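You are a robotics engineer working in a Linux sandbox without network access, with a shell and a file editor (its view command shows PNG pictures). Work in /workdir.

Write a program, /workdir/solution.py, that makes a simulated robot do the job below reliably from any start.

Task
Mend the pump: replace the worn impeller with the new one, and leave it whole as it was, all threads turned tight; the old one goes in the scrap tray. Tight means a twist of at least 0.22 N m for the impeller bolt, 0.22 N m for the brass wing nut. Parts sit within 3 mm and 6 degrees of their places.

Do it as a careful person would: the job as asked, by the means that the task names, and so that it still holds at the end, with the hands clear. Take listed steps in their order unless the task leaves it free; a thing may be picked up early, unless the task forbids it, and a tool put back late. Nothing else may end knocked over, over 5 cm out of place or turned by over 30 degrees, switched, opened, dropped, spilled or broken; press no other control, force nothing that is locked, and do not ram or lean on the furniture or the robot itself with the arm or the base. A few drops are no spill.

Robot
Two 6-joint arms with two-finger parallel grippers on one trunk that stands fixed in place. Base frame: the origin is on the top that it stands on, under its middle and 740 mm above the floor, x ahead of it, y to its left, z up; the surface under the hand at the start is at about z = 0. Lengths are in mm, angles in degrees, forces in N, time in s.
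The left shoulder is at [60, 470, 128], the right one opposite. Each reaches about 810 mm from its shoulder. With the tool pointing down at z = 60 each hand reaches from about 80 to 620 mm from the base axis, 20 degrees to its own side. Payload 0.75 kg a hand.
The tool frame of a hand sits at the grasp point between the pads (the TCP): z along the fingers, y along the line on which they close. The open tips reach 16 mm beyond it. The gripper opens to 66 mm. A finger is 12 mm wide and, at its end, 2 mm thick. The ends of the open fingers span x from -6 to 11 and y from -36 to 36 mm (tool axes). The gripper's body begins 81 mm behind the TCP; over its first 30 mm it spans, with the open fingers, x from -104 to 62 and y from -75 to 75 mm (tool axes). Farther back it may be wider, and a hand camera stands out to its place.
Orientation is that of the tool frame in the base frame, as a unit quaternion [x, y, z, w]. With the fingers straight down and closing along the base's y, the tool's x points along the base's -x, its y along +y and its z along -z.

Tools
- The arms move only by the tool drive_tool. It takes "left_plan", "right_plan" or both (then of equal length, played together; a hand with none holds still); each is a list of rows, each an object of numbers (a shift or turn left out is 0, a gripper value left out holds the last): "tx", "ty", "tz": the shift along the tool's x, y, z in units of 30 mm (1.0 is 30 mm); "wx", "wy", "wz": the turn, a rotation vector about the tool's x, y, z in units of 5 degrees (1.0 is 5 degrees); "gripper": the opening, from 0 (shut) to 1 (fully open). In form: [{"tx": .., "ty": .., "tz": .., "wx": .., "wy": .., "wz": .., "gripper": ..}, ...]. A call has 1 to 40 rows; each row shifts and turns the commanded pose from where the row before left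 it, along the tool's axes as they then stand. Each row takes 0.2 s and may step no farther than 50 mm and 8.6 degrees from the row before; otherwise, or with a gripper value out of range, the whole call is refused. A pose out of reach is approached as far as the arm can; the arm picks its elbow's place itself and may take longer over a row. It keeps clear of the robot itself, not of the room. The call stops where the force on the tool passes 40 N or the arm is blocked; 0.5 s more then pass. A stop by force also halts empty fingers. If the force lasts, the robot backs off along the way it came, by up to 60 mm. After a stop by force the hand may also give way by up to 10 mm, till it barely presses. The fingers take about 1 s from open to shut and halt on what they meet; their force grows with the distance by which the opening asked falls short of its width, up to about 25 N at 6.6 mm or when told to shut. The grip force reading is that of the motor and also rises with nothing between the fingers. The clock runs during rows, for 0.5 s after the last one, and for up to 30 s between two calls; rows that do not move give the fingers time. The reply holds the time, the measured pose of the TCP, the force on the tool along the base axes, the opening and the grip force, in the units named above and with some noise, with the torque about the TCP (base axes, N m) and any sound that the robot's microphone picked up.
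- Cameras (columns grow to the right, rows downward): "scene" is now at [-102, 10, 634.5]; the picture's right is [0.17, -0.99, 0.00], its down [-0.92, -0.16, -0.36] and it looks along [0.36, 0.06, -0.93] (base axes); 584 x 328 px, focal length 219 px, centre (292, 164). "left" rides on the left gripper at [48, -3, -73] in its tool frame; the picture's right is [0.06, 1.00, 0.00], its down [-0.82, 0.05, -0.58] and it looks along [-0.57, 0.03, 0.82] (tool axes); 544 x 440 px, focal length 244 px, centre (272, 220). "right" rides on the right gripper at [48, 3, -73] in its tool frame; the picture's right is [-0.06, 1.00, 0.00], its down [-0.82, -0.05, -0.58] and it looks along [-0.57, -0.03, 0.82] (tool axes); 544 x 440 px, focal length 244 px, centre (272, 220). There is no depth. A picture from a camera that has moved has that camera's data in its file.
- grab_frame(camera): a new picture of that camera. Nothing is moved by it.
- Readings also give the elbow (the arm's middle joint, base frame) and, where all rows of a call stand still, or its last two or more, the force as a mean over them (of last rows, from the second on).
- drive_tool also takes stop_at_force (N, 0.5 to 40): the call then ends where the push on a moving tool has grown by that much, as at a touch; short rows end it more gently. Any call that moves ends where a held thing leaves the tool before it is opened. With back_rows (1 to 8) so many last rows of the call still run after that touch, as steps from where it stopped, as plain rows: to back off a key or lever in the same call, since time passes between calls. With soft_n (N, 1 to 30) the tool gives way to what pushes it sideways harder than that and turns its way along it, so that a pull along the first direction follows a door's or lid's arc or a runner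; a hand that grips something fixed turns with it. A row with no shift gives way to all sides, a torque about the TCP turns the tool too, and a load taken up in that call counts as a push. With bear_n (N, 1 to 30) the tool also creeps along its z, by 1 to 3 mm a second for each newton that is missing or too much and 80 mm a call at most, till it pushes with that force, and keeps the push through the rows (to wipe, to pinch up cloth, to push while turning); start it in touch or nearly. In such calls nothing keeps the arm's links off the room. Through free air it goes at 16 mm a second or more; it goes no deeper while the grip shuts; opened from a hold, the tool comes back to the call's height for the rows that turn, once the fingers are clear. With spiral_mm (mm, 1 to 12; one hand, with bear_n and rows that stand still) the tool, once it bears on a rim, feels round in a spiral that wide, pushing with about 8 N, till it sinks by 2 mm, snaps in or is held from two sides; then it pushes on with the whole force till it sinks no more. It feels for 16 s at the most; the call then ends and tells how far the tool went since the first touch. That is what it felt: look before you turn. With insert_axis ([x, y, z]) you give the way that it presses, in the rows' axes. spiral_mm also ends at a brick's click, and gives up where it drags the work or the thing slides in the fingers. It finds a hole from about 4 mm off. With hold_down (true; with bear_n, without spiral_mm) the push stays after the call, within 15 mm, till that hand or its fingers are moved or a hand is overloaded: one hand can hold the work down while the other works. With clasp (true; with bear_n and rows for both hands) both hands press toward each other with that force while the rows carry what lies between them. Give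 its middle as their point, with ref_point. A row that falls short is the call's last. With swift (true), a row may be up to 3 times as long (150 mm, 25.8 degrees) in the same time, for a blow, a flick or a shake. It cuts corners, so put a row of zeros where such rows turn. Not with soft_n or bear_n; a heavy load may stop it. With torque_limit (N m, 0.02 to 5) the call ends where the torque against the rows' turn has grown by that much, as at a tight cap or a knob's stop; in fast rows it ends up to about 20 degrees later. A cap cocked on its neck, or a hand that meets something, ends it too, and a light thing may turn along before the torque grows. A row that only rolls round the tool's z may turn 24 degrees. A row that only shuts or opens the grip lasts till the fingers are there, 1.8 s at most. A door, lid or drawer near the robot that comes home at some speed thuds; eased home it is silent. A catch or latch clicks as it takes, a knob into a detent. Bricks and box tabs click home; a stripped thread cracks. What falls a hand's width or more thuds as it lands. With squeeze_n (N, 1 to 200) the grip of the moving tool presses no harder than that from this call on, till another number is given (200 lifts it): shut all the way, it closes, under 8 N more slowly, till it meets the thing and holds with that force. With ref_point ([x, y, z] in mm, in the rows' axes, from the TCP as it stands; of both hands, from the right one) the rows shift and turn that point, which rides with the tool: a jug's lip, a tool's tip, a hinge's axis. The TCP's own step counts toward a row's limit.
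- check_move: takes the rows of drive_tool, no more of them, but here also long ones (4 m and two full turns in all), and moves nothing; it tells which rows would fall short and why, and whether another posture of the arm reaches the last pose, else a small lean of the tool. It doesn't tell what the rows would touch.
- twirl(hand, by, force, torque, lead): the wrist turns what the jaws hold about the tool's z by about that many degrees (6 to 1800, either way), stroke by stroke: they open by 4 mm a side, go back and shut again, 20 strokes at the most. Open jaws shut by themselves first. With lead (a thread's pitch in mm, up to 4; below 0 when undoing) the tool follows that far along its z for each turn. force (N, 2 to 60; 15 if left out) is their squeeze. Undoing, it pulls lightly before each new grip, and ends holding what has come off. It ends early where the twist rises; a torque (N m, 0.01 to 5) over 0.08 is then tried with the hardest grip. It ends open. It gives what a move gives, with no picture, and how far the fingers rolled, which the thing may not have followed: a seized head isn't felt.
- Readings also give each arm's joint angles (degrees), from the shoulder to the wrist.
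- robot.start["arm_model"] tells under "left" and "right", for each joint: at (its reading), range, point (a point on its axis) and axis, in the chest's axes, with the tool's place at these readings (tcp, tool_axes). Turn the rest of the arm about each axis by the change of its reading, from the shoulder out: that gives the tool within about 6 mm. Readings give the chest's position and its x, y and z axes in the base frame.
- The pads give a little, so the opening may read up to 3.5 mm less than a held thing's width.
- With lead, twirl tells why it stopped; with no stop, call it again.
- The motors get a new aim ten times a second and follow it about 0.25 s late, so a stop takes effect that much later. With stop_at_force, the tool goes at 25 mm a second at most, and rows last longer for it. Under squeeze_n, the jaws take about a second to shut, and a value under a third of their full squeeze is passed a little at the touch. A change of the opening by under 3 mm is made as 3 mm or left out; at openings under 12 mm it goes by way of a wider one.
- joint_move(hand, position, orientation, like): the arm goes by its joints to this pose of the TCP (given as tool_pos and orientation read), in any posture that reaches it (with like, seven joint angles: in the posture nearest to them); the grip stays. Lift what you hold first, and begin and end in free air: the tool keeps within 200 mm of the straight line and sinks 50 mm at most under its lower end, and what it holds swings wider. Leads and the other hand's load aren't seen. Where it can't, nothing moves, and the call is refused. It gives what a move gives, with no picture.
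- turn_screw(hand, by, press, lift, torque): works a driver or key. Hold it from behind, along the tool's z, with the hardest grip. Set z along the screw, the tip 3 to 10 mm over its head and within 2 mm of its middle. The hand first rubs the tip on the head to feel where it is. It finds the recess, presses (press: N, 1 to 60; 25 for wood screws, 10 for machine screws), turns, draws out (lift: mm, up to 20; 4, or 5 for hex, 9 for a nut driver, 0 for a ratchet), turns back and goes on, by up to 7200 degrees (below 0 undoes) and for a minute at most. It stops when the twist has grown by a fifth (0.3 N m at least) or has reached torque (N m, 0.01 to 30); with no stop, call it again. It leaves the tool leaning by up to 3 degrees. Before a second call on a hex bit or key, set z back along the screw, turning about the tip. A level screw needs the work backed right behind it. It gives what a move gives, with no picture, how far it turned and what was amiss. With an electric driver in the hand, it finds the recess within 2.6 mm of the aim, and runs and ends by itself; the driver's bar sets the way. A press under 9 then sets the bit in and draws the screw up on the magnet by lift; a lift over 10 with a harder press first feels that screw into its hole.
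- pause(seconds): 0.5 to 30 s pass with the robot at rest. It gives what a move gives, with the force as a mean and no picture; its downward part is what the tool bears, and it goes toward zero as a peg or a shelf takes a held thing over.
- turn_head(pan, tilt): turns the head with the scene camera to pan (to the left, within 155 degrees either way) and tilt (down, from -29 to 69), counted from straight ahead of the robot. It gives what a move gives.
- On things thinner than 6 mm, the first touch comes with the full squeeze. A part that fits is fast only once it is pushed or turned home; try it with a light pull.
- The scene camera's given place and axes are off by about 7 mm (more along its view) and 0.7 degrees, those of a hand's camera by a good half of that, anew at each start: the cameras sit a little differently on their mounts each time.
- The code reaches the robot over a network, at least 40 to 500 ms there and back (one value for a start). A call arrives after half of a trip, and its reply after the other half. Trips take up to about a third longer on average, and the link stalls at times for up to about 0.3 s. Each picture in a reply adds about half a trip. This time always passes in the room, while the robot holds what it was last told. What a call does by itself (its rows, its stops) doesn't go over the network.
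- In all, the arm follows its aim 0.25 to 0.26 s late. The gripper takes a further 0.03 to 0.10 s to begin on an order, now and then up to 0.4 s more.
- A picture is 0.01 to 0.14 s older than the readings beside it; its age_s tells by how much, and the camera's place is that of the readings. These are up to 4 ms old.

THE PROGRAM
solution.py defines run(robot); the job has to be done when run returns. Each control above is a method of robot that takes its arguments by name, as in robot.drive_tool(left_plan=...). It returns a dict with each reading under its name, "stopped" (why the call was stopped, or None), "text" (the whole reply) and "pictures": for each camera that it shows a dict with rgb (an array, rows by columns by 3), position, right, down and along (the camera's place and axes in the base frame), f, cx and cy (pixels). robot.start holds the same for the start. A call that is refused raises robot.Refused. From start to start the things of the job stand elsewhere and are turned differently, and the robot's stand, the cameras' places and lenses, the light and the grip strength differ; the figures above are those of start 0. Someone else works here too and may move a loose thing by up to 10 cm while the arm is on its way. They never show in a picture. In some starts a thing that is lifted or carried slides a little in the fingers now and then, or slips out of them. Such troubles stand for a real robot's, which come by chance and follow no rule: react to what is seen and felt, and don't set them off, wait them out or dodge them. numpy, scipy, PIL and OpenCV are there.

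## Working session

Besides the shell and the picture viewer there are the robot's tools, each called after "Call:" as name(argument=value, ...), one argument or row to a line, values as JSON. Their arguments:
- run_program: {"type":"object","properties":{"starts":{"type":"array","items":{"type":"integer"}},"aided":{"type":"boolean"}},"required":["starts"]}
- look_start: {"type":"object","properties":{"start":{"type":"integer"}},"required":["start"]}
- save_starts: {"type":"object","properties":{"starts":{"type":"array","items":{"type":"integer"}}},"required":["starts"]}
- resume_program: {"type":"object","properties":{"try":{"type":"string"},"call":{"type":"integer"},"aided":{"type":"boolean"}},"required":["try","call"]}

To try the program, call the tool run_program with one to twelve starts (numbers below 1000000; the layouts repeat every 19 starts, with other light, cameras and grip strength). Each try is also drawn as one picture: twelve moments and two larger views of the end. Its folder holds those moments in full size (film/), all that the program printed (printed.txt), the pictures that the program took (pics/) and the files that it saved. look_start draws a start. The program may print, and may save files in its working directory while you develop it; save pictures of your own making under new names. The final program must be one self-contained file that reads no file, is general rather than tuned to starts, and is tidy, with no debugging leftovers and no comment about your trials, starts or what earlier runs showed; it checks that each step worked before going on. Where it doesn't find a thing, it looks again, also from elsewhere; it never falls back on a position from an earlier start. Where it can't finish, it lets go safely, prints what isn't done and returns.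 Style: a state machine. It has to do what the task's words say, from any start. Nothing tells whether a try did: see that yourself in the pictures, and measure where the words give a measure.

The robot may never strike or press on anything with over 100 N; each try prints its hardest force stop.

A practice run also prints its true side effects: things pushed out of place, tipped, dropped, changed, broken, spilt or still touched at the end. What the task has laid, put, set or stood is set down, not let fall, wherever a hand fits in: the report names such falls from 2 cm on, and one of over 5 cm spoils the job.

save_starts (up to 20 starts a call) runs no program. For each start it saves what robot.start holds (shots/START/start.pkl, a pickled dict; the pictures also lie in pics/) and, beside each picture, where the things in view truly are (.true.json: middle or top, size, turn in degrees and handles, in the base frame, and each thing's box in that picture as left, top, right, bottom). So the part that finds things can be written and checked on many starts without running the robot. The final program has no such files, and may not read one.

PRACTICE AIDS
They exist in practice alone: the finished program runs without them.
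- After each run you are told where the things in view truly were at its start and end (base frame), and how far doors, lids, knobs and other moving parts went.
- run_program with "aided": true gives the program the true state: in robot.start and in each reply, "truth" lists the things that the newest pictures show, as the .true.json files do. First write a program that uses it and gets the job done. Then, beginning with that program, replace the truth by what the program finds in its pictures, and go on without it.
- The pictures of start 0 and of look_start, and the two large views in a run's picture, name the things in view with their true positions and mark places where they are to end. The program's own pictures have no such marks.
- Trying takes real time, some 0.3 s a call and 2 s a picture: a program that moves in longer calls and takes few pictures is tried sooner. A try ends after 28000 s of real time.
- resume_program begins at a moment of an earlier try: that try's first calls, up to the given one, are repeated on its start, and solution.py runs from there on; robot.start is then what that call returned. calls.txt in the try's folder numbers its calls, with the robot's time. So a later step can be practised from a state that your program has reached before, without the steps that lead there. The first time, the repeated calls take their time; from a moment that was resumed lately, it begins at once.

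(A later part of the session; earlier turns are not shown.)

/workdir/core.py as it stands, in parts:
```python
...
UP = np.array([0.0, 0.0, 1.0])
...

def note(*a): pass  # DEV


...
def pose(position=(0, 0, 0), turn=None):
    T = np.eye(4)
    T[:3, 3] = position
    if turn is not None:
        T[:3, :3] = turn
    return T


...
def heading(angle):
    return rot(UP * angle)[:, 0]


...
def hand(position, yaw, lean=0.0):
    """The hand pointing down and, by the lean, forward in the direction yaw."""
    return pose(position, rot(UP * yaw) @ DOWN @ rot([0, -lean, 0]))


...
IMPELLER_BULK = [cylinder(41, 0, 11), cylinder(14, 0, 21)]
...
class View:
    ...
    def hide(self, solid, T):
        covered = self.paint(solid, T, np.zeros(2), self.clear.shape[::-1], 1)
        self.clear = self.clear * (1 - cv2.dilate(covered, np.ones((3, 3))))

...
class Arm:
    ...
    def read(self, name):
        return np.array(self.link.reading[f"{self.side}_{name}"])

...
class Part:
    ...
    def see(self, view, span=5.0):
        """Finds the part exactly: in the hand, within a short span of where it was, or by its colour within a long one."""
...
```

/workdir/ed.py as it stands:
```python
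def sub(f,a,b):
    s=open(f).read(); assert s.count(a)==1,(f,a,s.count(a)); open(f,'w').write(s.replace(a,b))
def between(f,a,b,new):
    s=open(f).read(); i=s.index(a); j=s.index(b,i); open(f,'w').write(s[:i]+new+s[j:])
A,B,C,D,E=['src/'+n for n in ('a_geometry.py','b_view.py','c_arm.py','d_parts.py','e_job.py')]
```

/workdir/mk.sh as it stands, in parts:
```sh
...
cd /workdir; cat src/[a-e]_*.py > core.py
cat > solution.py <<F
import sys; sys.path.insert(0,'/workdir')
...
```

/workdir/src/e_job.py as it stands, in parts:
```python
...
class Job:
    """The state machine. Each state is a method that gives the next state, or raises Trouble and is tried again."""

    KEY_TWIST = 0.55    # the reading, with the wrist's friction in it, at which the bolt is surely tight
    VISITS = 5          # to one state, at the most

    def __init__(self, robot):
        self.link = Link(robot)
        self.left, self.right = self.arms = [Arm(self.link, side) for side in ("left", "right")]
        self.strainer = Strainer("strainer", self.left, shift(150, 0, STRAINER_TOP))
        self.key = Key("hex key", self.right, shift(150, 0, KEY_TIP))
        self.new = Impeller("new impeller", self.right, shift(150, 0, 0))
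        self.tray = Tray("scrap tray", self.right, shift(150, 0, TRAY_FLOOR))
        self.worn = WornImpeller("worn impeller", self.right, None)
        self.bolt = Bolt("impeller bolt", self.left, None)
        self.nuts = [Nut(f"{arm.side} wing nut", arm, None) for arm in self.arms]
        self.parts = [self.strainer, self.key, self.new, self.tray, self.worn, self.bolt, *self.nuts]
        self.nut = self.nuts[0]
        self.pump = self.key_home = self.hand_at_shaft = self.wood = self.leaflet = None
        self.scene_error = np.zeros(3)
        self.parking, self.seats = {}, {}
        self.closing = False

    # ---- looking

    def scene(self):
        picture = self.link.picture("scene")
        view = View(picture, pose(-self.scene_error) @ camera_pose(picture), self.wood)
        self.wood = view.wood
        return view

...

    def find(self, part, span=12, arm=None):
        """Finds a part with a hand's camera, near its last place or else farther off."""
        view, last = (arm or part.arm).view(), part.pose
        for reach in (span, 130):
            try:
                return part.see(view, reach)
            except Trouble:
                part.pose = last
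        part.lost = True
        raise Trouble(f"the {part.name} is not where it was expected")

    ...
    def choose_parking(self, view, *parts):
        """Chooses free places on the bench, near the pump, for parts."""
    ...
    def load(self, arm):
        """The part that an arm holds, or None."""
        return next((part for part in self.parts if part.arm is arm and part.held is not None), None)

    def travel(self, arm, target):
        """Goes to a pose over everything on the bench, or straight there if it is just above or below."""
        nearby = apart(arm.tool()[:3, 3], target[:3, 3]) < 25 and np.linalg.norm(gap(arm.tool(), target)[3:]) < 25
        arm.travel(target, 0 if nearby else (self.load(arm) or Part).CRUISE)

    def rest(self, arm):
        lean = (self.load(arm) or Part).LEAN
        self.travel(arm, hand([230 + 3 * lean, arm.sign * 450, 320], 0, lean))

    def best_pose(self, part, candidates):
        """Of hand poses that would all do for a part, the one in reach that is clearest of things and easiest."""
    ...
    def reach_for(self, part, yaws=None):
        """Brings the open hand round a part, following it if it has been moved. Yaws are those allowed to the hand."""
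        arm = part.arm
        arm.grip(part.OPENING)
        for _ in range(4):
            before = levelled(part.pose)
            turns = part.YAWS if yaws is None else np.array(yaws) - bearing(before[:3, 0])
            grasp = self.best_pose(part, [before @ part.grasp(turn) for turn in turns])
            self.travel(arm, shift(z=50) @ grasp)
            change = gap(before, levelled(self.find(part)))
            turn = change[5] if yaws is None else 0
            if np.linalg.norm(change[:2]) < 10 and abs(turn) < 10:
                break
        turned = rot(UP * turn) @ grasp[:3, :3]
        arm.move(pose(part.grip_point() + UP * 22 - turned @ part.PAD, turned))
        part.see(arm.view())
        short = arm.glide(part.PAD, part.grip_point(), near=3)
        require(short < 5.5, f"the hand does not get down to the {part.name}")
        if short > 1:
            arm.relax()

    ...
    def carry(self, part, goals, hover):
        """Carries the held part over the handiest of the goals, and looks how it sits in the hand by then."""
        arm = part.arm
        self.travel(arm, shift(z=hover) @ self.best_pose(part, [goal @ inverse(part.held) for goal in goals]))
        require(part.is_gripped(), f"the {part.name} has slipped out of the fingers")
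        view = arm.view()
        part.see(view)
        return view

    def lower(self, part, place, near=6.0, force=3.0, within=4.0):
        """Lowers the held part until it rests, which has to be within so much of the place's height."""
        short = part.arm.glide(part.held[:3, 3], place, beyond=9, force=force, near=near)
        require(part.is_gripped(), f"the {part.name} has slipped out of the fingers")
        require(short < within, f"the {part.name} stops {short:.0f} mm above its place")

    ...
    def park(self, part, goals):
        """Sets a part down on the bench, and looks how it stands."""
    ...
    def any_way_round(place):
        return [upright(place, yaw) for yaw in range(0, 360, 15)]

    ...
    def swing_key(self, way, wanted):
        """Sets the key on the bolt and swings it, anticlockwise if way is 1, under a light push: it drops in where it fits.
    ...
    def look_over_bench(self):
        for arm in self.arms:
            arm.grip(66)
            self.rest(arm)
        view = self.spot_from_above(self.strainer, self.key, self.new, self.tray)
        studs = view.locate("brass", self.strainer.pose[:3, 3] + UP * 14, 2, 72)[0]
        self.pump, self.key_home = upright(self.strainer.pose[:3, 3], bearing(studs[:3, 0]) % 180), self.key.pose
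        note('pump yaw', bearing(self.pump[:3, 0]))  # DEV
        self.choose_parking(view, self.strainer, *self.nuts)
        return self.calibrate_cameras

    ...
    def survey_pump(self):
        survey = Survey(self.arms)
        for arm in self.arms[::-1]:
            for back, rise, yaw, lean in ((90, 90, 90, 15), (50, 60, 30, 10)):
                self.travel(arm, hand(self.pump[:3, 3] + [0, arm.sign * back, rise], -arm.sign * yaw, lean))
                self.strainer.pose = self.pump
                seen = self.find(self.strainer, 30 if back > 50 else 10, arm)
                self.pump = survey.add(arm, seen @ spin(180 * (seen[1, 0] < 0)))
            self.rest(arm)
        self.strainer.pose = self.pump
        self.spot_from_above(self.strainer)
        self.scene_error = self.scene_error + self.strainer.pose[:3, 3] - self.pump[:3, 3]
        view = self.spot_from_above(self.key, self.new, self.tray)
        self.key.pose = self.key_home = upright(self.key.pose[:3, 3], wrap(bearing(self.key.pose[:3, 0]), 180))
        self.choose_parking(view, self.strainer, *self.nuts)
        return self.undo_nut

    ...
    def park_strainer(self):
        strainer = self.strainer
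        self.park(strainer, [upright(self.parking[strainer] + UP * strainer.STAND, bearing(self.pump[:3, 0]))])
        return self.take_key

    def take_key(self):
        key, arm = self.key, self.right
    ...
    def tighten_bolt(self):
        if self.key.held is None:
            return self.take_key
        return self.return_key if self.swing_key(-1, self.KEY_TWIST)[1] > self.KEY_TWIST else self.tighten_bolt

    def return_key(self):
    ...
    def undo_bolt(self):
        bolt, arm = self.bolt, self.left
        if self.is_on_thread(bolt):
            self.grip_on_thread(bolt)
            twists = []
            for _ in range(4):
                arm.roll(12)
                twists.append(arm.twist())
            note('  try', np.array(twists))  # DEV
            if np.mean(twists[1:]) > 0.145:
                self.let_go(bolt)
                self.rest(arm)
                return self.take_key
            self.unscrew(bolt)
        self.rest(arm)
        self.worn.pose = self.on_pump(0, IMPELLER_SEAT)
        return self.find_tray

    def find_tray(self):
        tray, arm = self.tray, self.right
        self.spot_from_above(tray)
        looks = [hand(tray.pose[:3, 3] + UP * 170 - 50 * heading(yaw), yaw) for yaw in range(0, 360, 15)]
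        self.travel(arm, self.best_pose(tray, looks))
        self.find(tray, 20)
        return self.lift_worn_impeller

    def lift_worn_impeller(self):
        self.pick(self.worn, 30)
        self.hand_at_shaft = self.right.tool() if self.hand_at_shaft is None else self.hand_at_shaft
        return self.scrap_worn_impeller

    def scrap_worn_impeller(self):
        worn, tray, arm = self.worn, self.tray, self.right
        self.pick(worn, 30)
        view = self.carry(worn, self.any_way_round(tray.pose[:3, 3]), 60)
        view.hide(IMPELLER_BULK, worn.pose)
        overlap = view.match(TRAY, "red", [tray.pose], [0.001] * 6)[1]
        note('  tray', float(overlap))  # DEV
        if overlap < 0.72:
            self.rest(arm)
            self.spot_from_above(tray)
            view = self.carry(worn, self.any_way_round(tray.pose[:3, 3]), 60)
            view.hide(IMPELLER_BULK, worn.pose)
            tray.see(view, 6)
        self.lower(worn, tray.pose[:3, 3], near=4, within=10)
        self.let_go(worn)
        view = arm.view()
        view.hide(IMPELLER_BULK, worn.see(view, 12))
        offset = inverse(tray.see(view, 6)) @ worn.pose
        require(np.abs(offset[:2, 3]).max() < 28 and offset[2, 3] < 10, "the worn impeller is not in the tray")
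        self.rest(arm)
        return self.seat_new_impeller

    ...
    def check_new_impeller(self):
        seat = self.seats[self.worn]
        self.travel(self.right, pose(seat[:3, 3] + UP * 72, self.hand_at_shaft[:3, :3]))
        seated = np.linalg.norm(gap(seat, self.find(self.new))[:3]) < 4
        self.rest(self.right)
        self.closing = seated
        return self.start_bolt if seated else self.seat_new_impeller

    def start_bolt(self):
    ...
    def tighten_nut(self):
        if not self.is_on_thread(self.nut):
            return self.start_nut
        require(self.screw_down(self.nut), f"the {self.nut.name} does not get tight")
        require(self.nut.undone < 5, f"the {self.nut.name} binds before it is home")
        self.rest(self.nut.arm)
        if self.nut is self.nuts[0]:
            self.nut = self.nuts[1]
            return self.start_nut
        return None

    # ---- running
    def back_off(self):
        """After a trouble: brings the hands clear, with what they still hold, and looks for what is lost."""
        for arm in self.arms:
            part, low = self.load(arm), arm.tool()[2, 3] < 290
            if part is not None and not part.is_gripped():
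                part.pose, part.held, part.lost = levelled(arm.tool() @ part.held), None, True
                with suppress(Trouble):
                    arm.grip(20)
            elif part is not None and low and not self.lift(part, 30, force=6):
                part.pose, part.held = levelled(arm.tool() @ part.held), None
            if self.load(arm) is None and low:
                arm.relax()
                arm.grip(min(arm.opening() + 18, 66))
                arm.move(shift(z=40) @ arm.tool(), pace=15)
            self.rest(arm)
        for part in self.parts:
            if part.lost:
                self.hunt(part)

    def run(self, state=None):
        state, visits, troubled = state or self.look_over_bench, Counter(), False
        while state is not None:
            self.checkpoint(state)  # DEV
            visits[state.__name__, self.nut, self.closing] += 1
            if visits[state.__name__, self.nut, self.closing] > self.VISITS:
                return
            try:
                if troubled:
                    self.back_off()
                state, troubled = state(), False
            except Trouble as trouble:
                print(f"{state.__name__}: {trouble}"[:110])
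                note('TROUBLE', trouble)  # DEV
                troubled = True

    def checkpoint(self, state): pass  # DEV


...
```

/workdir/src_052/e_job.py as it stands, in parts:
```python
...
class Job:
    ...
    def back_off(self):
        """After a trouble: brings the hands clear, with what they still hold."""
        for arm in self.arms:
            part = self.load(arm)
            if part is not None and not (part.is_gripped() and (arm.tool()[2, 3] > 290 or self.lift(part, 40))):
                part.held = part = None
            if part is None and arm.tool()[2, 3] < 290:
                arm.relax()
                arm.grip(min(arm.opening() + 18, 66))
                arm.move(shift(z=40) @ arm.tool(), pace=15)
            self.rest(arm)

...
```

View /workdir/v/a.png

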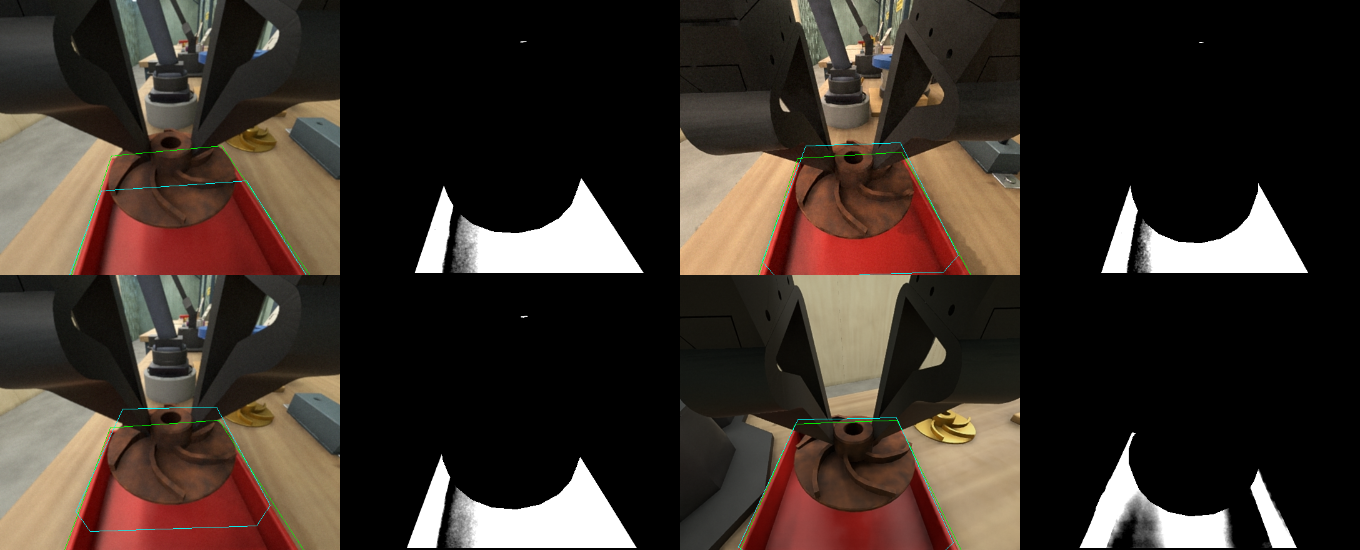

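```bash
cd /workdir && export OMP_NUM_THREADS=1 && cat > e5.py <<'E'
from ed import *
between(E,'    def find_tray','    def lift_worn_impeller','')
sub(E,'return self.find_tray','return self.lift_worn_impeller')
between(E,'        view = self.carry(worn, self.any_way_round(tray.pose[:3, 3]), 60)\n        view.hide(IMPELLER_BULK, worn.pose)\n        overlap','        self.lower(worn','''        looks = [hand(tray.pose[:3, 3] + UP * 215 - 67 * heading(yaw), yaw, worn.LEAN) for yaw in range(0, 360, 15)]
        self.travel(arm, self.best_pose(tray, looks))
        view = arm.view()
        view.hide(IMPELLER_BULK, worn.see(view))
        self.find(tray, 20, view)
        self.carry(worn, self.any_way_round(tray.pose[:3, 3]), 50)
''')
between(E,'    def find(self','        for reach in','''    def find(self, part, span=12, view=None):
        """Finds a part with a hand's camera, near its last place or else farther off."""
        view, last = view or part.arm.view(), part.pose
''')
sub(E,'30 if back > 50 else 10, arm)','30 if back > 50 else 10, arm.view())')
sub(E,'''        view = arm.view()
        part.see(view)
        return view
''','''        part.see(arm.view())
''')
# to-do list
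sub(E,'''        self.closing = False

''','''        self.closing = False
        self.todo = ["open the pump", "scrap the worn impeller", "seat the new impeller", "tighten the impeller bolt",
                     "seat the strainer", *(f"tighten the {nut.name}" for nut in self.nuts)]

    def done(self, step):
        self.todo = [other for other in self.todo if other != step]

''')
sub(E,'''        return self.take_key

    def take_key''','''        self.done("open the pump")
        return self.take_key

    def take_key''')
sub(E,'''        return self.return_key if self.swing_key(-1, self.KEY_TWIST)[1] > self.KEY_TWIST else self.tighten_bolt
''','''        if self.swing_key(-1, self.KEY_TWIST)[1] <= self.KEY_TWIST:
            return self.tighten_bolt
        self.done("tighten the impeller bolt")
        return self.return_key
''')
sub(E,'''        self.rest(arm)
        return self.seat_new_impeller
''','''        self.rest(arm)
        self.done("scrap the worn impeller")
        return self.seat_new_impeller
''')
sub(E,'''        self.closing = seated
        return self.start_bolt if seated else self.seat_new_impeller
''','''        if not seated:
            return self.seat_new_impeller
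        self.done("seat the new impeller")
        self.closing = True
        return self.start_bolt
''')
sub(E,'''        self.nut = self.nuts[0]
        return self.start_nut
''','''        self.done("seat the strainer")
        self.nut = self.nuts[0]
        return self.start_nut
''')
sub(E,'''        self.rest(self.nut.arm)
        if self.nut is self.nuts[0]:
            self.nut = self.nuts[1]
            return self.start_nut
''','''        self.rest(self.nut.arm)
        self.done(f"tighten the {self.nut.name}")
        if self.nut is self.nuts[0]:
            self.nut = self.nuts[1]
            return self.start_nut
''')
between(E,'    def run(self, state=None)','    def checkpoint','''    def put_down(self, part):
        """Gets a held part out of the hand: the key into its block, anything else onto a free place of the bench."""
        if part is self.key:
            self.return_key()
        else:
            self.choose_parking(self.scene(), part)
            self.park(part, self.any_way_round(self.parking[part] + UP * part.STAND))

    def give_up(self):
        for _ in range(3):
            for arm in self.arms:
                with suppress(*FAILURES):
                    self.back_off()
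                if self.load(arm) is not None:
                    with suppress(*FAILURES):
                        self.put_down(self.load(arm))
        print("Not done:", ", ".join(self.todo))

    def run(self, state=None):  # DEV
    #F def run(self):
        state, visits, troubled = state or self.look_over_bench, Counter(), False  # DEV
        #F state, visits, troubled = self.look_over_bench, Counter(), False
        while state is not None:
            self.checkpoint(state)  # DEV
            visits[state, self.nut, self.closing] += 1
            if visits[state, self.nut, self.closing] > self.VISITS:
                self.give_up()
                return
            try:
                if troubled:
                    self.back_off()
                    self.find_lost_parts()
                state, troubled = state(), False
            except FAILURES as trouble:
                print(f"{state.__name__}: {trouble}")
                note('TROUBLE', repr(trouble))  # DEV
                troubled = True
        print("The pump is mended.")

''')
sub(E,'''            self.rest(arm)
        for part in self.parts:
            if part.lost:
''','''            self.rest(arm)

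    def find_lost_parts(self):
        for part in self.parts:
            if part.lost:
''')
sub(E,'with what they still hold, and looks for what is lost."""','with what they still hold."""')
sub(A,'''def note(*a)''','''FAILURES = (Trouble, ValueError, cv2.error)     # the last two come of fits to useless pictures


def note(*a)''')
sub(E,'VISITS = 5          #','VISITS = 7          #')
E
python3 e5.py && ./mk.sh "" && python3 -c "
import numpy as np; print(issubclass(np.linalg.LinAlgError,ValueError))"; grep -n "carry(" src/e_job.py; cat > final.py <<'E'
"""builds the self-contained program from src"""
import glob,re,sys
s=''.join(open(f).read() for f in sorted(glob.glob('/workdir/src/[a-e]_*.py')))
s='\n'.join(l.replace('#F ','') for l in s.split('\n') if not l.endswith('# DEV'))
s=re.sub(r'\n{4,}','\n\n\n',s); s=re.sub(r'\n{3,}(    )',r'\n\n\1',s)
open('/workdir/'+(sys.argv[1] if len(sys.argv)>1 else 'solution.py'),'w').write(s)
E
python3 final.py fin.py && python3 -c "import fin" && awk 'length>120' fin.py | wc -l; python3 -m pyflakes fin.py 2>&1 | head
```

```text
True
212:    def carry(self, part, goals, hover):
236:        self.carry(part, goals, 28)
419:        self.carry(key, [at_height(self.key_home, BLOCK_TOP)], 60)
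470:        self.carry(key, [mouth], 60)
613:        self.carry(worn, self.any_way_round(tray.pose[:3, 3]), 50)
630:        self.carry(new, [upright(seat, yaw)], 45)
661:        self.carry(strainer, [seat], 35)
9
python3.13: No module named pyflakes
```

Call:
run_program(
  starts=[38,39,40,41,44,46,47,48,50,51,53,55],
  aided=true,
)

```text
start 38: the program ran to its end; ended at 1379 s after 1035 calls; force stops 0; side effects: none; picture: runs/058_start38/film.png
truly, at the start (base frame, mm): new impeller middle [126.0, -70.0, 10.0], turned 87.0 degrees; pump strainer middle [140.0, 100.0, 134.0], turned -90.0 degrees; brass wing nut middle [140.0, 162.0, 154.0], turned -90.0 degrees; brass wing nut middle [140.0, 38.0, 154.0], turned -90.0 degrees; worn impeller middle [140.0, 100.0, 108.0], turned -90.0 degrees; scrap tray top [17.0, -212.0, 4.0], turned 100.0 degrees; leaflet middle [456.0, 378.0, 133.0], turned -90.0 degrees; yellow hex key middle [209.0, -136.0, 62.0], turned 0.0 degrees
truly, at the end (base frame, mm): new impeller middle [140.0, 100.0, 108.0], turned 150.0 degrees; pump strainer middle [237.0, 346.0, 26.0], turned -91.0 degrees; impeller bolt middle [140.0, 100.0, 120.0], turned -47.0 degrees; brass wing nut middle [19.0, 275.0, 12.0], turned 47.0 degrees; brass wing nut middle [218.0, -282.0, 12.0], turned 30.0 degrees; worn impeller middle [18.0, -208.0, 14.0], turned -89.0 degrees; scrap tray top [17.0, -212.0, 4.0], turned 100.0 degrees; leaflet middle [456.0, 378.0, 133.0], turned -90.0 degrees; yellow hex key middle [12.0, -103.0, 8.0], turned -76.0 degrees; scrap tray middle [17.0, -212.0, 15.0], turned -80.0 degrees
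park_strainer: the strainer is not where it was expected
park_strainer: the strainer is not where it was expected
tighten_bolt: the key's tip is not to be seen
tighten_bolt: the key has missed the socket
tighten_bolt: a place is out of the right arm's reach
tighten_bolt: a place is out of the right arm's reach
tighten_bolt: a place is out of the right arm's reach
tighten_bolt: a place is out of the right arm's reach
tighten_bolt: a place is out of the right arm's reach
Not done: tighten the impeller bolt, seat the strainer, tighten the left wing nut, tighten the right wing nut

start 39: the program ran to its end; ended at 2327 s after 1394 calls; force stops 0; side effects: none; picture: runs/058_start39/film.png
truly, at the start (base frame, mm): new impeller middle [122.0, -53.0, 10.0], turned -160.0 degrees; pump strainer middle [140.0, 100.0, 134.0], turned -90.0 degrees; brass wing nut middle [140.0, 162.0, 154.0], turned -90.0 degrees; brass wing nut middle [140.0, 38.0, 154.0], turned -90.0 degrees; worn impeller middle [140.0, 100.0, 108.0], turned -90.0 degrees; scrap tray top [31.0, -227.0, 4.0], turned 98.0 degrees; leaflet middle [440.0, 361.0, 133.0], turned -86.0 degrees; yellow hex key middle [209.0, -136.0, 62.0], turned 0.0 degrees
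truly, at the end (base frame, mm): new impeller middle [140.0, 100.0, 108.0], turned -149.0 degrees; pump strainer middle [141.0, 100.0, 134.0], turned -90.0 degrees; brass wing nut middle [140.0, 162.0, 154.0], turned -147.0 degrees; brass wing nut middle [140.0, 38.0, 154.0], turned 120.0 degrees; worn impeller middle [29.0, -224.0, 14.0], turned -89.0 degrees; scrap tray top [31.0, -226.0, 4.0], turned 98.0 degrees; leaflet middle [440.0, 361.0, 133.0], turned -86.0 degrees; yellow hex key middle [211.0, -134.0, 62.0], turned 2.0 degrees; scrap tray middle [31.0, -226.0, 15.0], turned -82.0 degrees
start_nut: the right wing nut is not where it was expected
The pump is mended.

start 40: the program ran to its end; ended at 2002 s after 1318 calls; force stops 0; side effects: none; picture: runs/058_start40/film.png
truly, at the start (base frame, mm): new impeller middle [185.0, -94.0, 10.0], turned 157.0 degrees; pump strainer middle [190.0, 50.0, 134.0], turned -90.0 degrees; brass wing nut middle [190.0, 112.0, 154.0], turned -90.0 degrees; brass wing nut middle [190.0, -12.0, 154.0], turned -90.0 degrees; worn impeller middle [190.0, 50.0, 108.0], turned -90.0 degrees; scrap tray top [123.0, -233.0, 4.0], turned 93.0 degrees; yellow hex key middle [259.0, -186.0, 62.0], turned 0.0 degrees; scrap tray middle [123.0, -233.0, 15.0], turned -87.0 degrees; leaflet middle [480.0, 330.0, 133.0], turned -99.0 degrees
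truly, at the end (base frame, mm): new impeller middle [190.0, 50.0, 108.0], turned -151.0 degrees; pump strainer middle [191.0, 50.0, 134.0], turned -90.0 degrees; brass wing nut middle [190.0, 112.0, 154.0], turned -140.0 degrees; brass wing nut middle [190.0, -12.0, 154.0], turned 110.0 degrees; worn impeller middle [127.0, -230.0, 14.0], turned -118.0 degrees; scrap tray top [123.0, -232.0, 4.0], turned 93.0 degrees; yellow hex key middle [259.0, -188.0, 62.0], turned 1.0 degrees; leaflet middle [480.0, 330.0, 133.0], turned -99.0 degrees; scrap tray middle [123.0, -232.0, 15.0], turned -87.0 degrees
The pump is mended.

start 41: the program ran to its end; ended at 1928 s after 1369 calls; force stops 0; side effects: none; picture: runs/058_start41/film.png
truly, at the start (base frame, mm): new impeller middle [77.0, -139.0, 10.0], turned -162.0 degrees; pump strainer middle [190.0, 50.0, 134.0], turned -90.0 degrees; brass wing nut middle [190.0, 112.0, 154.0], turned -90.0 degrees; brass wing nut middle [190.0, -12.0, 154.0], turned -90.0 degrees; worn impeller middle [190.0, 50.0, 108.0], turned -90.0 degrees; scrap tray top [119.0, -295.0, 4.0], turned 72.0 degrees; yellow hex key middle [259.0, -186.0, 62.0], turned 0.0 degrees; scrap tray middle [119.0, -295.0, 15.0], turned -108.0 degrees; leaflet middle [477.0, 157.0, 133.0], turned -101.0 degrees
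truly, at the end (base frame, mm): new impeller middle [190.0, 50.0, 108.0], turned -146.0 degrees; pump strainer middle [190.0, 49.0, 134.0], turned -89.0 degrees; brass wing nut middle [190.0, 112.0, 154.0], turned -141.0 degrees; brass wing nut middle [190.0, -12.0, 154.0], turned 111.0 degrees; worn impeller middle [118.0, -289.0, 14.0], turned 150.0 degrees; scrap tray top [119.0, -295.0, 4.0], turned 72.0 degrees; yellow hex key middle [257.0, -185.0, 62.0], turned 3.0 degrees; scrap tray middle [119.0, -295.0, 15.0], turned -108.0 degrees; leaflet middle [477.0, 157.0, 133.0], turned -101.0 degrees
seat_new_impeller: the new impeller stops 17 mm above its place
The pump is mended.

start 44: the program ran to its end; ended at 1937 s after 1451 calls; force stops 0; side effects: none; picture: runs/058_start44/film.png
truly, at the start (base frame, mm): new impeller middle [95.0, -118.0, 10.0], turned -115.0 degrees; pump strainer middle [190.0, 50.0, 134.0], turned -90.0 degrees; brass wing nut middle [190.0, 112.0, 154.0], turned -90.0 degrees; brass wing nut middle [190.0, -12.0, 154.0], turned -90.0 degrees; worn impeller middle [190.0, 50.0, 108.0], turned -90.0 degrees; scrap tray top [146.0, -283.0, 4.0], turned 86.0 degrees; yellow hex key middle [259.0, -186.0, 62.0], turned 0.0 degrees; leaflet middle [478.0, 278.0, 133.0], turned -101.0 degrees; scrap tray middle [146.0, -283.0, 15.0], turned -94.0 degrees
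truly, at the end (base frame, mm): new impeller middle [190.0, 50.0, 108.0], turned -91.0 degrees; pump strainer middle [191.0, 50.0, 134.0], turned -90.0 degrees; brass wing nut middle [190.0, 112.0, 154.0], turned -158.0 degrees; brass wing nut middle [190.0, -12.0, 154.0], turned 108.0 degrees; worn impeller middle [143.0, -278.0, 14.0], turned -163.0 degrees; scrap tray top [146.0, -283.0, 4.0], turned 86.0 degrees; yellow hex key middle [259.0, -188.0, 62.0], turned 2.0 degrees; scrap tray middle [146.0, -283.0, 15.0], turned -94.0 degrees; leaflet middle [478.0, 278.0, 133.0], turned -101.0 degrees
park_strainer: the strainer is not where it was expected
The pump is mended.

start 46: the program ran to its end; ended at 2101 s after 1351 calls; force stops 0; side effects: none; picture: runs/058_start46/film.png
truly, at the start (base frame, mm): new impeller middle [145.0, -41.0, 10.0], turned -141.0 degrees; pump strainer middle [140.0, 100.0, 134.0], turned -90.0 degrees; brass wing nut middle [140.0, 162.0, 154.0], turned -90.0 degrees; brass wing nut middle [140.0, 38.0, 154.0], turned -90.0 degrees; worn impeller middle [140.0, 100.0, 108.0], turned -90.0 degrees; scrap tray top [84.0, -267.0, 4.0], turned 91.0 degrees; leaflet middle [382.0, 430.0, 133.0], turned -100.0 degrees; yellow hex key middle [209.0, -136.0, 62.0], turned 0.0 degrees; scrap tray middle [84.0, -267.0, 15.0], turned -89.0 degrees
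truly, at the end (base frame, mm): new impeller middle [140.0, 100.0, 108.0], turned -89.0 degrees; pump strainer middle [140.0, 99.0, 134.0], turned -91.0 degrees; brass wing nut middle [140.0, 162.0, 154.0], turned 29.0 degrees; brass wing nut middle [140.0, 38.0, 154.0], turned 113.0 degrees; worn impeller middle [84.0, -258.0, 14.0], turned -136.0 degrees; scrap tray top [84.0, -267.0, 4.0], turned 91.0 degrees; leaflet middle [382.0, 430.0, 133.0], turned -100.0 degrees; yellow hex key middle [209.0, -134.0, 62.0], turned 1.0 degrees; scrap tray middle [84.0, -267.0, 15.0], turned -89.0 degrees
undo_nut: the strainer is not where it was expected
undo_nut: the strainer is not where it was expected
seat_strainer: the strainer is not where it was expected
The pump is mended.

start 47: the program ran to its end; ended at 1431 s after 952 calls; force stops 0; side effects: none; picture: runs/058_start47/film.png
truly, at the start (base frame, mm): new impeller middle [122.0, -126.0, 10.0], turned 54.0 degrees; pump strainer middle [190.0, 50.0, 134.0], turned -90.0 degrees; brass wing nut middle [190.0, 112.0, 154.0], turned -90.0 degrees; brass wing nut middle [190.0, -12.0, 154.0], turned -90.0 degrees; worn impeller middle [190.0, 50.0, 108.0], turned -90.0 degrees; scrap tray top [214.0, -297.0, 4.0], turned 88.0 degrees; yellow hex key middle [259.0, -186.0, 62.0], turned 0.0 degrees; leaflet middle [460.0, 231.0, 133.0], turned -97.0 degrees; scrap tray middle [214.0, -297.0, 15.0], turned -92.0 degrees
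truly, at the end (base frame, mm): new impeller middle [190.0, 50.0, 108.0], turned 90.0 degrees; pump strainer middle [155.0, 270.0, 26.0], turned -90.0 degrees; impeller bolt middle [190.0, 50.0, 120.0], turned -49.0 degrees; brass wing nut middle [23.0, 195.0, 12.0], turned 58.0 degrees; brass wing nut middle [46.0, -253.0, 12.0], turned 74.0 degrees; worn impeller middle [221.0, -296.0, 14.0], turned -136.0 degrees; scrap tray top [214.0, -297.0, 4.0], turned 88.0 degrees; yellow hex key middle [260.0, -185.0, 62.0], turned 0.0 degrees; scrap tray middle [214.0, -297.0, 15.0], turned -92.0 degrees; leaflet middle [460.0, 231.0, 133.0], turned -97.0 degrees
screw_bolt: stopped in row 1 (left hand): the held thing left the tool; the commanded pose is now the measured one
screw_bolt: the fingers have missed the impeller bolt
/workdir/core.py:268: RuntimeWarning: divide by zero encountered in divide
  distance = np.hypot(*np.meshgrid(ticks, ticks)) / radius
/workdir/core.py:268: RuntimeWarning: invalid value encountered in divide
  distance = np.hypot(*np.meshgrid(ticks, ticks)) / radius
/workdir/core.py:269: RuntimeWarning: invalid value encountered in divide
  disc = (distance < 1) / np.sum(distance < 1)
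/workdir/core.py:277: RuntimeWarning: divide by zero encountered in scalar divide
  return upright(middle, bearing(axis)), weight.sum() * cell ** 2 / (np.pi * radius ** 2)
screw_bolt: the impeller bolt is not where it was expected
screw_bolt: the impeller bolt is nowhere to be seen
screw_bolt: a place is out of the left arm's reach
screw_bolt: a place is out of the left arm's reach
screw_bolt: a place is out of the left arm's reach
Not done: tighten the impeller bolt, seat the strainer, tighten the left wing nut, tighten the right wing nut

start 48: the program ran to its end; ended at 2307 s after 1511 calls; force stops 0; side effects: none; picture: runs/058_start48/film.png
truly, at the start (base frame, mm): new impeller middle [97.0, -123.0, 10.0], turned -63.0 degrees; pump strainer middle [190.0, 50.0, 134.0], turned -90.0 degrees; brass wing nut middle [190.0, 112.0, 154.0], turned -90.0 degrees; brass wing nut middle [190.0, -12.0, 154.0], turned -90.0 degrees; worn impeller middle [190.0, 50.0, 108.0], turned -90.0 degrees; scrap tray top [138.0, -297.0, 4.0], turned 70.0 degrees; yellow hex key middle [259.0, -186.0, 62.0], turned 0.0 degrees; scrap tray middle [138.0, -297.0, 15.0], turned -110.0 degrees; leaflet middle [463.0, 338.0, 133.0], turned -85.0 degrees
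truly, at the end (base frame, mm): new impeller middle [190.0, 50.0, 108.0], turned -28.0 degrees; pump strainer middle [191.0, 50.0, 134.0], turned -90.0 degrees; brass wing nut middle [190.0, 112.0, 154.0], turned -149.0 degrees; brass wing nut middle [190.0, -12.0, 154.0], turned 109.0 degrees; worn impeller middle [145.0, -290.0, 14.0], turned 146.0 degrees; scrap tray top [138.0, -296.0, 4.0], turned 70.0 degrees; yellow hex key middle [257.0, -185.0, 62.0], turned 4.0 degrees; leaflet middle [463.0, 338.0, 133.0], turned -85.0 degrees; scrap tray middle [138.0, -296.0, 15.0], turned -110.0 degrees
return_key: the hex key is not where it was expected
return_key: the key has come down beside its hole
return_key: the key's hole is not to be seen
return_key: the key's hole is not to be seen
The pump is mended.

start 50: the program ran to its end; ended at 1804 s after 1428 calls; force stops 0; side effects: none; picture: runs/058_start50/film.png
truly, at the start (base frame, mm): new impeller middle [66.0, -118.0, 10.0], turned -50.0 degrees; pump strainer middle [190.0, 50.0, 134.0], turned -90.0 degrees; brass wing nut middle [190.0, 112.0, 154.0], turned -90.0 degrees; brass wing nut middle [190.0, -12.0, 154.0], turned -90.0 degrees; worn impeller middle [190.0, 50.0, 108.0], turned -90.0 degrees; scrap tray top [109.0, -264.0, 4.0], turned 78.0 degrees; yellow hex key middle [259.0, -186.0, 62.0], turned 0.0 degrees; leaflet middle [440.0, 198.0, 133.0], turned -87.0 degrees; scrap tray middle [109.0, -264.0, 15.0], turned -102.0 degrees
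truly, at the end (base frame, mm): new impeller middle [190.0, 50.0, 108.0], turned -31.0 degrees; pump strainer middle [190.0, 50.0, 134.0], turned -91.0 degrees; brass wing nut middle [190.0, 112.0, 154.0], turned -148.0 degrees; brass wing nut middle [190.0, -12.0, 154.0], turned 113.0 degrees; worn impeller middle [115.0, -259.0, 14.0], turned -149.0 degrees; scrap tray top [109.0, -264.0, 4.0], turned 78.0 degrees; yellow hex key middle [260.0, -182.0, 62.0], turned -2.0 degrees; scrap tray middle [109.0, -264.0, 15.0], turned -102.0 degrees; leaflet middle [440.0, 198.0, 133.0], turned -87.0 degrees
start_nut: the left wing nut is not where it was expected
The pump is mended.

start 51: the program ran to its end; ended at 1784 s after 1192 calls; force stops 2, the hardest at 40 N; side effects: none; picture: runs/058_start51/film.png
truly, at the start (base frame, mm): new impeller middle [125.0, -81.0, 10.0], turned 170.0 degrees; pump strainer middle [190.0, 100.0, 134.0], turned -90.0 degrees; brass wing nut middle [190.0, 162.0, 154.0], turned -90.0 degrees; brass wing nut middle [190.0, 38.0, 154.0], turned -90.0 degrees; worn impeller middle [190.0, 100.0, 108.0], turned -90.0 degrees; scrap tray top [158.0, -238.0, 4.0], turned 73.0 degrees; leaflet middle [493.0, 228.0, 133.0], turned -88.0 degrees; yellow hex key middle [259.0, -136.0, 62.0], turned 0.0 degrees; scrap tray middle [158.0, -238.0, 15.0], turned -107.0 degrees
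truly, at the end (base frame, mm): new impeller middle [190.0, 100.0, 108.0], turned -148.0 degrees; pump strainer middle [231.0, 330.0, 26.0], turned -89.0 degrees; impeller bolt middle [190.0, 100.0, 120.0], turned -89.0 degrees; brass wing nut middle [45.0, 270.0, 12.0], turned 60.0 degrees; brass wing nut middle [350.0, -290.0, 12.0], turned 4.0 degrees; worn impeller middle [154.0, -232.0, 14.0], turned -124.0 degrees; scrap tray top [158.0, -238.0, 4.0], turned 73.0 degrees; yellow hex key middle [338.0, 190.0, 9.0], turned -118.0 degrees; leaflet middle [493.0, 228.0, 133.0], turned -88.0 degrees; scrap tray middle [158.0, -238.0, 15.0], turned -107.0 degrees
seat_new_impeller: stopped in row 1 (right hand): the force on the tool passed its limit at 40 N (the readings are from after the stop); the commanded pose is now the measured one
tighten_bolt: stopped in row 1 (right hand): the force on the tool passed its limit at 40 N (the readings are from after the stop); the commanded pose is now the measured one
take_key: the hex key is not where it was expected
take_key: the hex key is not where it was expected
tighten_bolt: the hex key is not where it was expected
tighten_bolt: the key's tip is not to be seen
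tighten_bolt: the hex key is not where it was expected
take_key: the hex key is not where it was expected
take_key: a place is out of the right arm's reach
take_key: a place is out of the right arm's reach
Not done: tighten the impeller bolt, seat the strainer, tighten the left wing nut, tighten the right wing nut

start 53: the program ran to its end; ended at 1690 s after 1262 calls; force stops 1, the hardest at 40 N; side effects: none; picture: runs/058_start53/film.png
truly, at the start (base frame, mm): new impeller middle [48.0, -120.0, 10.0], turned -85.0 degrees; pump strainer middle [190.0, 0.0, 134.0], turned -90.0 degrees; brass wing nut middle [190.0, 62.0, 154.0], turned -90.0 degrees; brass wing nut middle [190.0, -62.0, 154.0], turned -90.0 degrees; worn impeller middle [190.0, 0.0, 108.0], turned -90.0 degrees; scrap tray top [44.0, -265.0, 4.0], turned 95.0 degrees; yellow hex key middle [259.0, -236.0, 62.0], turned 0.0 degrees; scrap tray middle [44.0, -265.0, 15.0], turned -85.0 degrees; leaflet middle [464.0, 81.0, 133.0], turned -98.0 degrees
truly, at the end (base frame, mm): new impeller middle [190.0, 0.0, 108.0], turned -96.0 degrees; pump strainer middle [190.0, -1.0, 134.0], turned -90.0 degrees; brass wing nut middle [227.0, 198.0, 7.0], turned 45.0 degrees; brass wing nut middle [279.0, -410.0, 12.0], turned -3.0 degrees; worn impeller middle [45.0, -264.0, 14.0], turned -63.0 degrees; scrap tray top [44.0, -265.0, 4.0], turned 95.0 degrees; yellow hex key middle [261.0, -238.0, 62.0], turned -4.0 degrees; scrap tray middle [44.0, -265.0, 15.0], turned -85.0 degrees
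start_bolt: stopped in row 1 (left hand): the force on the tool passed its limit at 40 N (the readings are from after the stop); the commanded pose is now the measured one
start_nut: stopped in row 1 (left hand): the held thing left the tool; the commanded pose is now the measured one
start_nut: the left wing nut is not where it was expected
start_nut: the left wing nut is not where it was expected
start_nut: the left wing nut is not where it was expected
start_nut: the left wing nut is not where it was expected
start_nut: the left wing nut is not where it was expected
start_nut: the left wing nut is not where it was expected
Not done: tighten the left wing nut, tighten the right wing nut

start 55: the program ran to its end; ended at 1210 s after 998 calls; force stops 0; side effects: none; picture: runs/058_start55/film.png
truly, at the start (base frame, mm): new impeller middle [113.0, -120.0, 10.0], turned 138.0 degrees; pump strainer middle [190.0, 50.0, 134.0], turned -90.0 degrees; brass wing nut middle [190.0, 112.0, 154.0], turned -90.0 degrees; brass wing nut middle [190.0, -12.0, 154.0], turned -90.0 degrees; worn impeller middle [190.0, 50.0, 108.0], turned -90.0 degrees; scrap tray top [171.0, -314.0, 4.0], turned 59.0 degrees; yellow hex key middle [259.0, -186.0, 62.0], turned 0.0 degrees; scrap tray middle [171.0, -314.0, 15.0], turned -121.0 degrees; leaflet middle [483.0, 307.0, 133.0], turned -86.0 degrees
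truly, at the end (base frame, mm): new impeller middle [201.0, -224.0, 10.0], turned 61.0 degrees; pump strainer middle [147.0, 265.0, 26.0], turned -90.0 degrees; impeller bolt middle [269.0, 442.0, 11.0], turned -145.0 degrees; brass wing nut middle [21.0, 185.0, 12.0], turned 61.0 degrees; brass wing nut middle [35.0, -239.0, 12.0], turned 73.0 degrees; worn impeller middle [177.0, -332.0, 14.0], turned 123.0 degrees; scrap tray top [167.0, -328.0, 4.0], turned 61.0 degrees; yellow hex key middle [259.0, -187.0, 62.0], turned -1.0 degrees; scrap tray middle [167.0, -328.0, 15.0], turned -119.0 degrees; leaflet middle [483.0, 307.0, 133.0], turned -86.0 degrees
seat_new_impeller: stopped in row 4 (right hand): the held thing left the tool; the commanded pose is now the measured one
seat_new_impeller: the new impeller stops 17 mm above its place
seat_new_impeller: the new impeller stops 13 mm above its place
seat_new_impeller: the new impeller stops 13 mm above its place
seat_new_impeller: the new impeller stops 10 mm above its place
seat_new_impeller: the new impeller stops 6 mm above its place
seat_new_impeller: stopped in row 22 (right hand): the held thing left the tool; the commanded pose is now the measured one
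Not done: seat the new impeller, tighten the impeller bolt, seat the strainer, tighten the left wing nut, tighten the right wing nut
```

```bash
cd /workdir; cat > lg.sh <<'E'
#!/bin/bash
# lg.sh run from_regex nlines
awk -v pat="$2" '$0 ~ pat {p=1} p' runs/$1/log.txt | sed -E 's/ +/ /g; s/; the commanded.*//' | grep -vE "${4:-^ shaft}" | cut -c1-${W:-150} | head -${3:-30}
E
chmod +x lg.sh; ./lg.sh 058_start38 "== tighten_bolt" 42; echo; ./lg.sh 058_start51 "== seat_new" 16;  ./lg.sh 058_start51 "== tighten_bolt" 26
```

```text
== tighten_bolt call 903 t 1190.2
 best -4.81 -1
 see hex key [ 202.12 -140.82 93.98] -1 4.1 d [2.84 6.59 0.27] 1.72
 glide 4 5.0 4.0 [[-0.4, 0.2, 0.4, 0.0], [1.6, 0.8, 0.6, 0.3], [6.1, 4.0, 2.3, -4.7]]
 see impeller bolt [136.39 97.34 131. ] 0 0.0 d [-1.18 -0.29 -0. ] 1.12
 see impeller bolt [138.81 95.38 131. ] 0 0.0 d [ 1.23 -2.24 0. ] 1.18
 see impeller bolt [140.88 94.78 130.98] 0 0.0 d [ 3.3 -2.85 -0.02] 1.19
 sight [ 0.48 2.53 19.06] d [-0.12 1.71 -4.51 -0.6 -1.01 -0. ] 0.83 [-113, -43]
TROUBLE Trouble("the key's tip is not to be seen")
== tighten_bolt call 917 t 1221.0
 glide 12 10.8 2.4 [[-0.4, -0.6, -1.2, -0.9, -1.6], [-1.1, -1.2, -0.9, -0.8, -0.7], [-4.5, -4.3, -2.7, -1.4, -0.5]]
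 best -4.64 1
 see hex key [ 201.8 -147.07 91.43] -1 1.7 d [-0.05 -1.75 0.04] 1.69
 glide 2 6.5 6.5 [[1.4, 1.8], [0.8, 1.9], [5.6, -9.3]]
 see impeller bolt [136.24 96.66 131.01] 0 0.0 d [-1.34 -0.97 0.01] 1.09
 see impeller bolt [139.38 93.66 130.99] 0 0.0 d [ 1.8 -3.97 -0.01] 1.1
 see impeller bolt [140.71 95.01 130.99] 0 0.0 d [ 3.13 -2.62 -0.01] 1.2
 sight [ 1.36 6.87 21.08] d [ 1.69 4.77 3.03 1.66 -2.12 -0. ] 1.43 [-113, -43]
 glide 7 9.2 10.3 [[-1.5, -1.3, -0.3, 0.4, 0.3], [0.3, 0.3, 0.0, 0.0, 0.5], [3.5, 5.2, 7.6, 4.1, -2.6]]
 see impeller bolt [135.83 96.24 130.99] 0 0.0 d [-1.75 -1.38 -0.01] 1.13
 see impeller bolt [139.18 95.08 131.02] 0 0.0 d [ 1.6 -2.54 0.02] 1.14
 see impeller bolt [141.4 94.67 131. ] 0 0.0 d [ 3.82 -2.95 0. ] 1.16
 sight [ 0.15 0.23 18.41] d [ 1.31 2.61 5.82 -0.08 -0.31 0. ] 1.11 [-113, -43]
 glide 15 10.8 15.3 [[-0.2, -0.3, -0.3, -0.3, 0.1], [0.0, 0.2, 0.2, 0.2, -0.0], [10.3, 10.2, 10.2, 10.2, 10.1]]
 glide 6 None 17.0 [[0.2, 0.2, 0.1, 0.1, 0.6], [0.0, 0.1, 0.2, 0.2, 0.4], [12.6, 12.6, 12.7, 12.7, 12.7]]
TROUBLE Trouble('the key has missed the socket')
== tighten_bolt call 979 t 1322.5
 glide 11 12.5 6.6 [[0.4, -0.5, 0.1, -0.3, 0.4], [-1.3, -1.4, -1.1, -1.6, -0.7], [-13.0, -8.9, -5.5, -2.6, 0.3]]
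TROUBLE Trouble("a place is out of the right arm's reach")
== tighten_bolt call 990 t 1332.4
 glide 16 1.5 3.4 [[-3.4, -3.4, -3.5, -3.6, -4.0], [0.1, 0.1, 0.0, -0.0, 0.0], [-26.3, -26.4, -26.4, -26.6, -26.6]]
 SOUND heard: thud
TROUBLE Trouble("a place is out of the right arm's reach")
== tighten_bolt call 1008 t 1348.5
 SOUND heard: thud
TROUBLE Trouble("a place is out of the right arm's reach")
== tighten_bolt call 1011 t 1352.0
TROUBLE Trouble("a place is out of the right arm's reach")
== tighten_bolt call 1014 t 1355.5
TROUBLE Trouble("a place is out of the right arm's reach")
== tighten_bolt call 1017 t 1358.8
end call 1035 t 1378.7

== seat_new_impeller call 703 t 1040.4
 spot new impeller [132.39 -82.92 6. ] 0.97
 best -2.97 69
 see new impeller [131.72 -85.9 -0.53] -10 0.5 d [-0.67 -2.98 -0.53] 1.95
 best -2.94 59
 see new impeller [131.49 -86.56 -1.02] -10 0.4 d [-0.23 -0.67 -0.49] 1.95
 see new impeller [131.87 -87.02 1.96] -10 0.5 d [ 0.38 -0.46 2.97] 2.0
 glide 13 6.4 11.2 [[0.4, 0.5, 0.8, 0.7, 0.7], [-0.0, 0.1, 0.0, 0.0, 0.2], [2.8, 2.5, 1.7, 1.3, 0.4]]
 see new impeller [131.11 -86.85 0.67] -8 0.7 d [-0.77 0.17 -1.29] 1.84
 glide 14 8.75 11.5 [[-1.2, -0.3, -0.9, -0.6, 0.0], [-0.2, -0.1, -0.4, -0.2, -0.4], [-6.4, -4.5, -4.1, -1.4, 1.7]]
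 best -17.5 99
 see new impeller [196.55 95.69 136.96] 32 1.2 d [-0.47 1.01 -0.25] 1.67
 STOP stopped in row 1 (right hand): the force on the tool passed its limit at 40 N (the readings are from after the stop)
TROUBLE Trouble('stopped in row 1 (right hand): the force on the tool passed its limit at 40 N (the readings are from after the stop)
== seat_new_impeller call 781 t 1126.9
 glide 13 9.2 9.2 [[-0.4, -0.7, 0.4, -0.5, 0.3], [-0.6, -0.7, -0.7, -0.8, -1.0], [-12.5, -10.2, -5.5, -5.2, -0.4]]
== tighten_bolt call 954 t 1393.5
 best -4.35 0
 see hex key [ 262.44 -141.19 94.43] 0 3.0 d [2.19 4.97 0.13] 1.83
 glide 2 9.8 9.8 [[2.1, 1.8], [0.3, -0.3], [8.0, -9.6]]
 see impeller bolt [191.82 97.68 131. ] 0 0.0 d [-1.99 0.07 -0. ] 1.14
 see impeller bolt [194.38 94.1 130.98] 0 0.0 d [ 0.57 -3.5 -0.02] 1.14
 see impeller bolt [198.9 92.91 130.99] 0 0.0 d [ 5.09 -4.7 -0.01] 1.18
 sight [-0.11 3.81 13.07] d [-1.04 2.84 -5.14 -1.16 -0.52 0. ] 1.84 [-105, -35]
 glide 6 11.4 11.4 [[0.1, -0.3, -0.1, 0.2, -0.9], [-0.6, -0.5, -0.6, -0.5, -0.5], [3.9, 2.1, 2.2, 1.7, -0.6]]
 see impeller bolt [191.33 98.37 130.99] 0 0.0 d [-2.48 0.76 -0.01] 1.13
 see impeller bolt [193.95 95.04 131.01] 0 0.0 d [ 0.14 -2.57 0.01] 1.21
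 see impeller bolt [199.17 93.07 130.98] 0 0.0 d [ 5.35 -4.54 -0.02] 1.19
 sight [ 0.43 -1.12 16.87] d [ 0.42 1.51 -2.28 0.28 -0.48 -0. ] 1.67 [-105, -35]
 glide 11 10.3 9.8 [[0.5, 0.4, -0.0, 0.0, -0.1], [0.3, 0.3, 0.0, 0.2, 0.0], [7.4, 5.6, 3.3, 2.3, 0.6]]
 glide 21 10.0 13.1 [[-0.1, 0.0, 0.2, 0.2, 0.2], [0.5, 0.5, 0.6, 0.6, 0.7], [-3.6, -3.6, -3.6, -3.6, -3.6]]
 swing 117 [-0.93 0.46 -3.84] 0.14 [ 4.9 12.3 2.2] 
 swing 113 [-0.51 0.92 -3.9 ] 0.15 [ 9.6 22.4 10.2] 
 swing 109 [-0.66 0.96 -4.01] 0.2 [ 8.8 22.4 10.8] 
 swing 105 [-0.61 1. -4.08] 0.3 [ 8.6 24.3 9.8] 
 swing 101 [-0.49 1.03 -4.23] 0.37 [ 6.8 21.1 10. ] 
 swing 97 [-0.14 1.42 -4.4 ] 0.45 [ 7. 21.4 8.8] 
 swing 93 [ 0.11 0.8 -4.45] 0.43 [ 5.5 16.1 3.4] 
 swing 89 [ 0.6 1.07 -4.47] 0.53 [ 6.2 20.7 8.5] 
 swing 85 [ 0.95 1.52 -4.65] 0.55 [ 6.5 18.5 6.4] 
 swing 81 [ 2.52 2.12 -4.84] 0.62 [ 4.6 12.1 15.8] 
 swing 77 [ 1.04 0.82 -5.03] 0.69 [ -3.2 -16.1 -5.1] 
```

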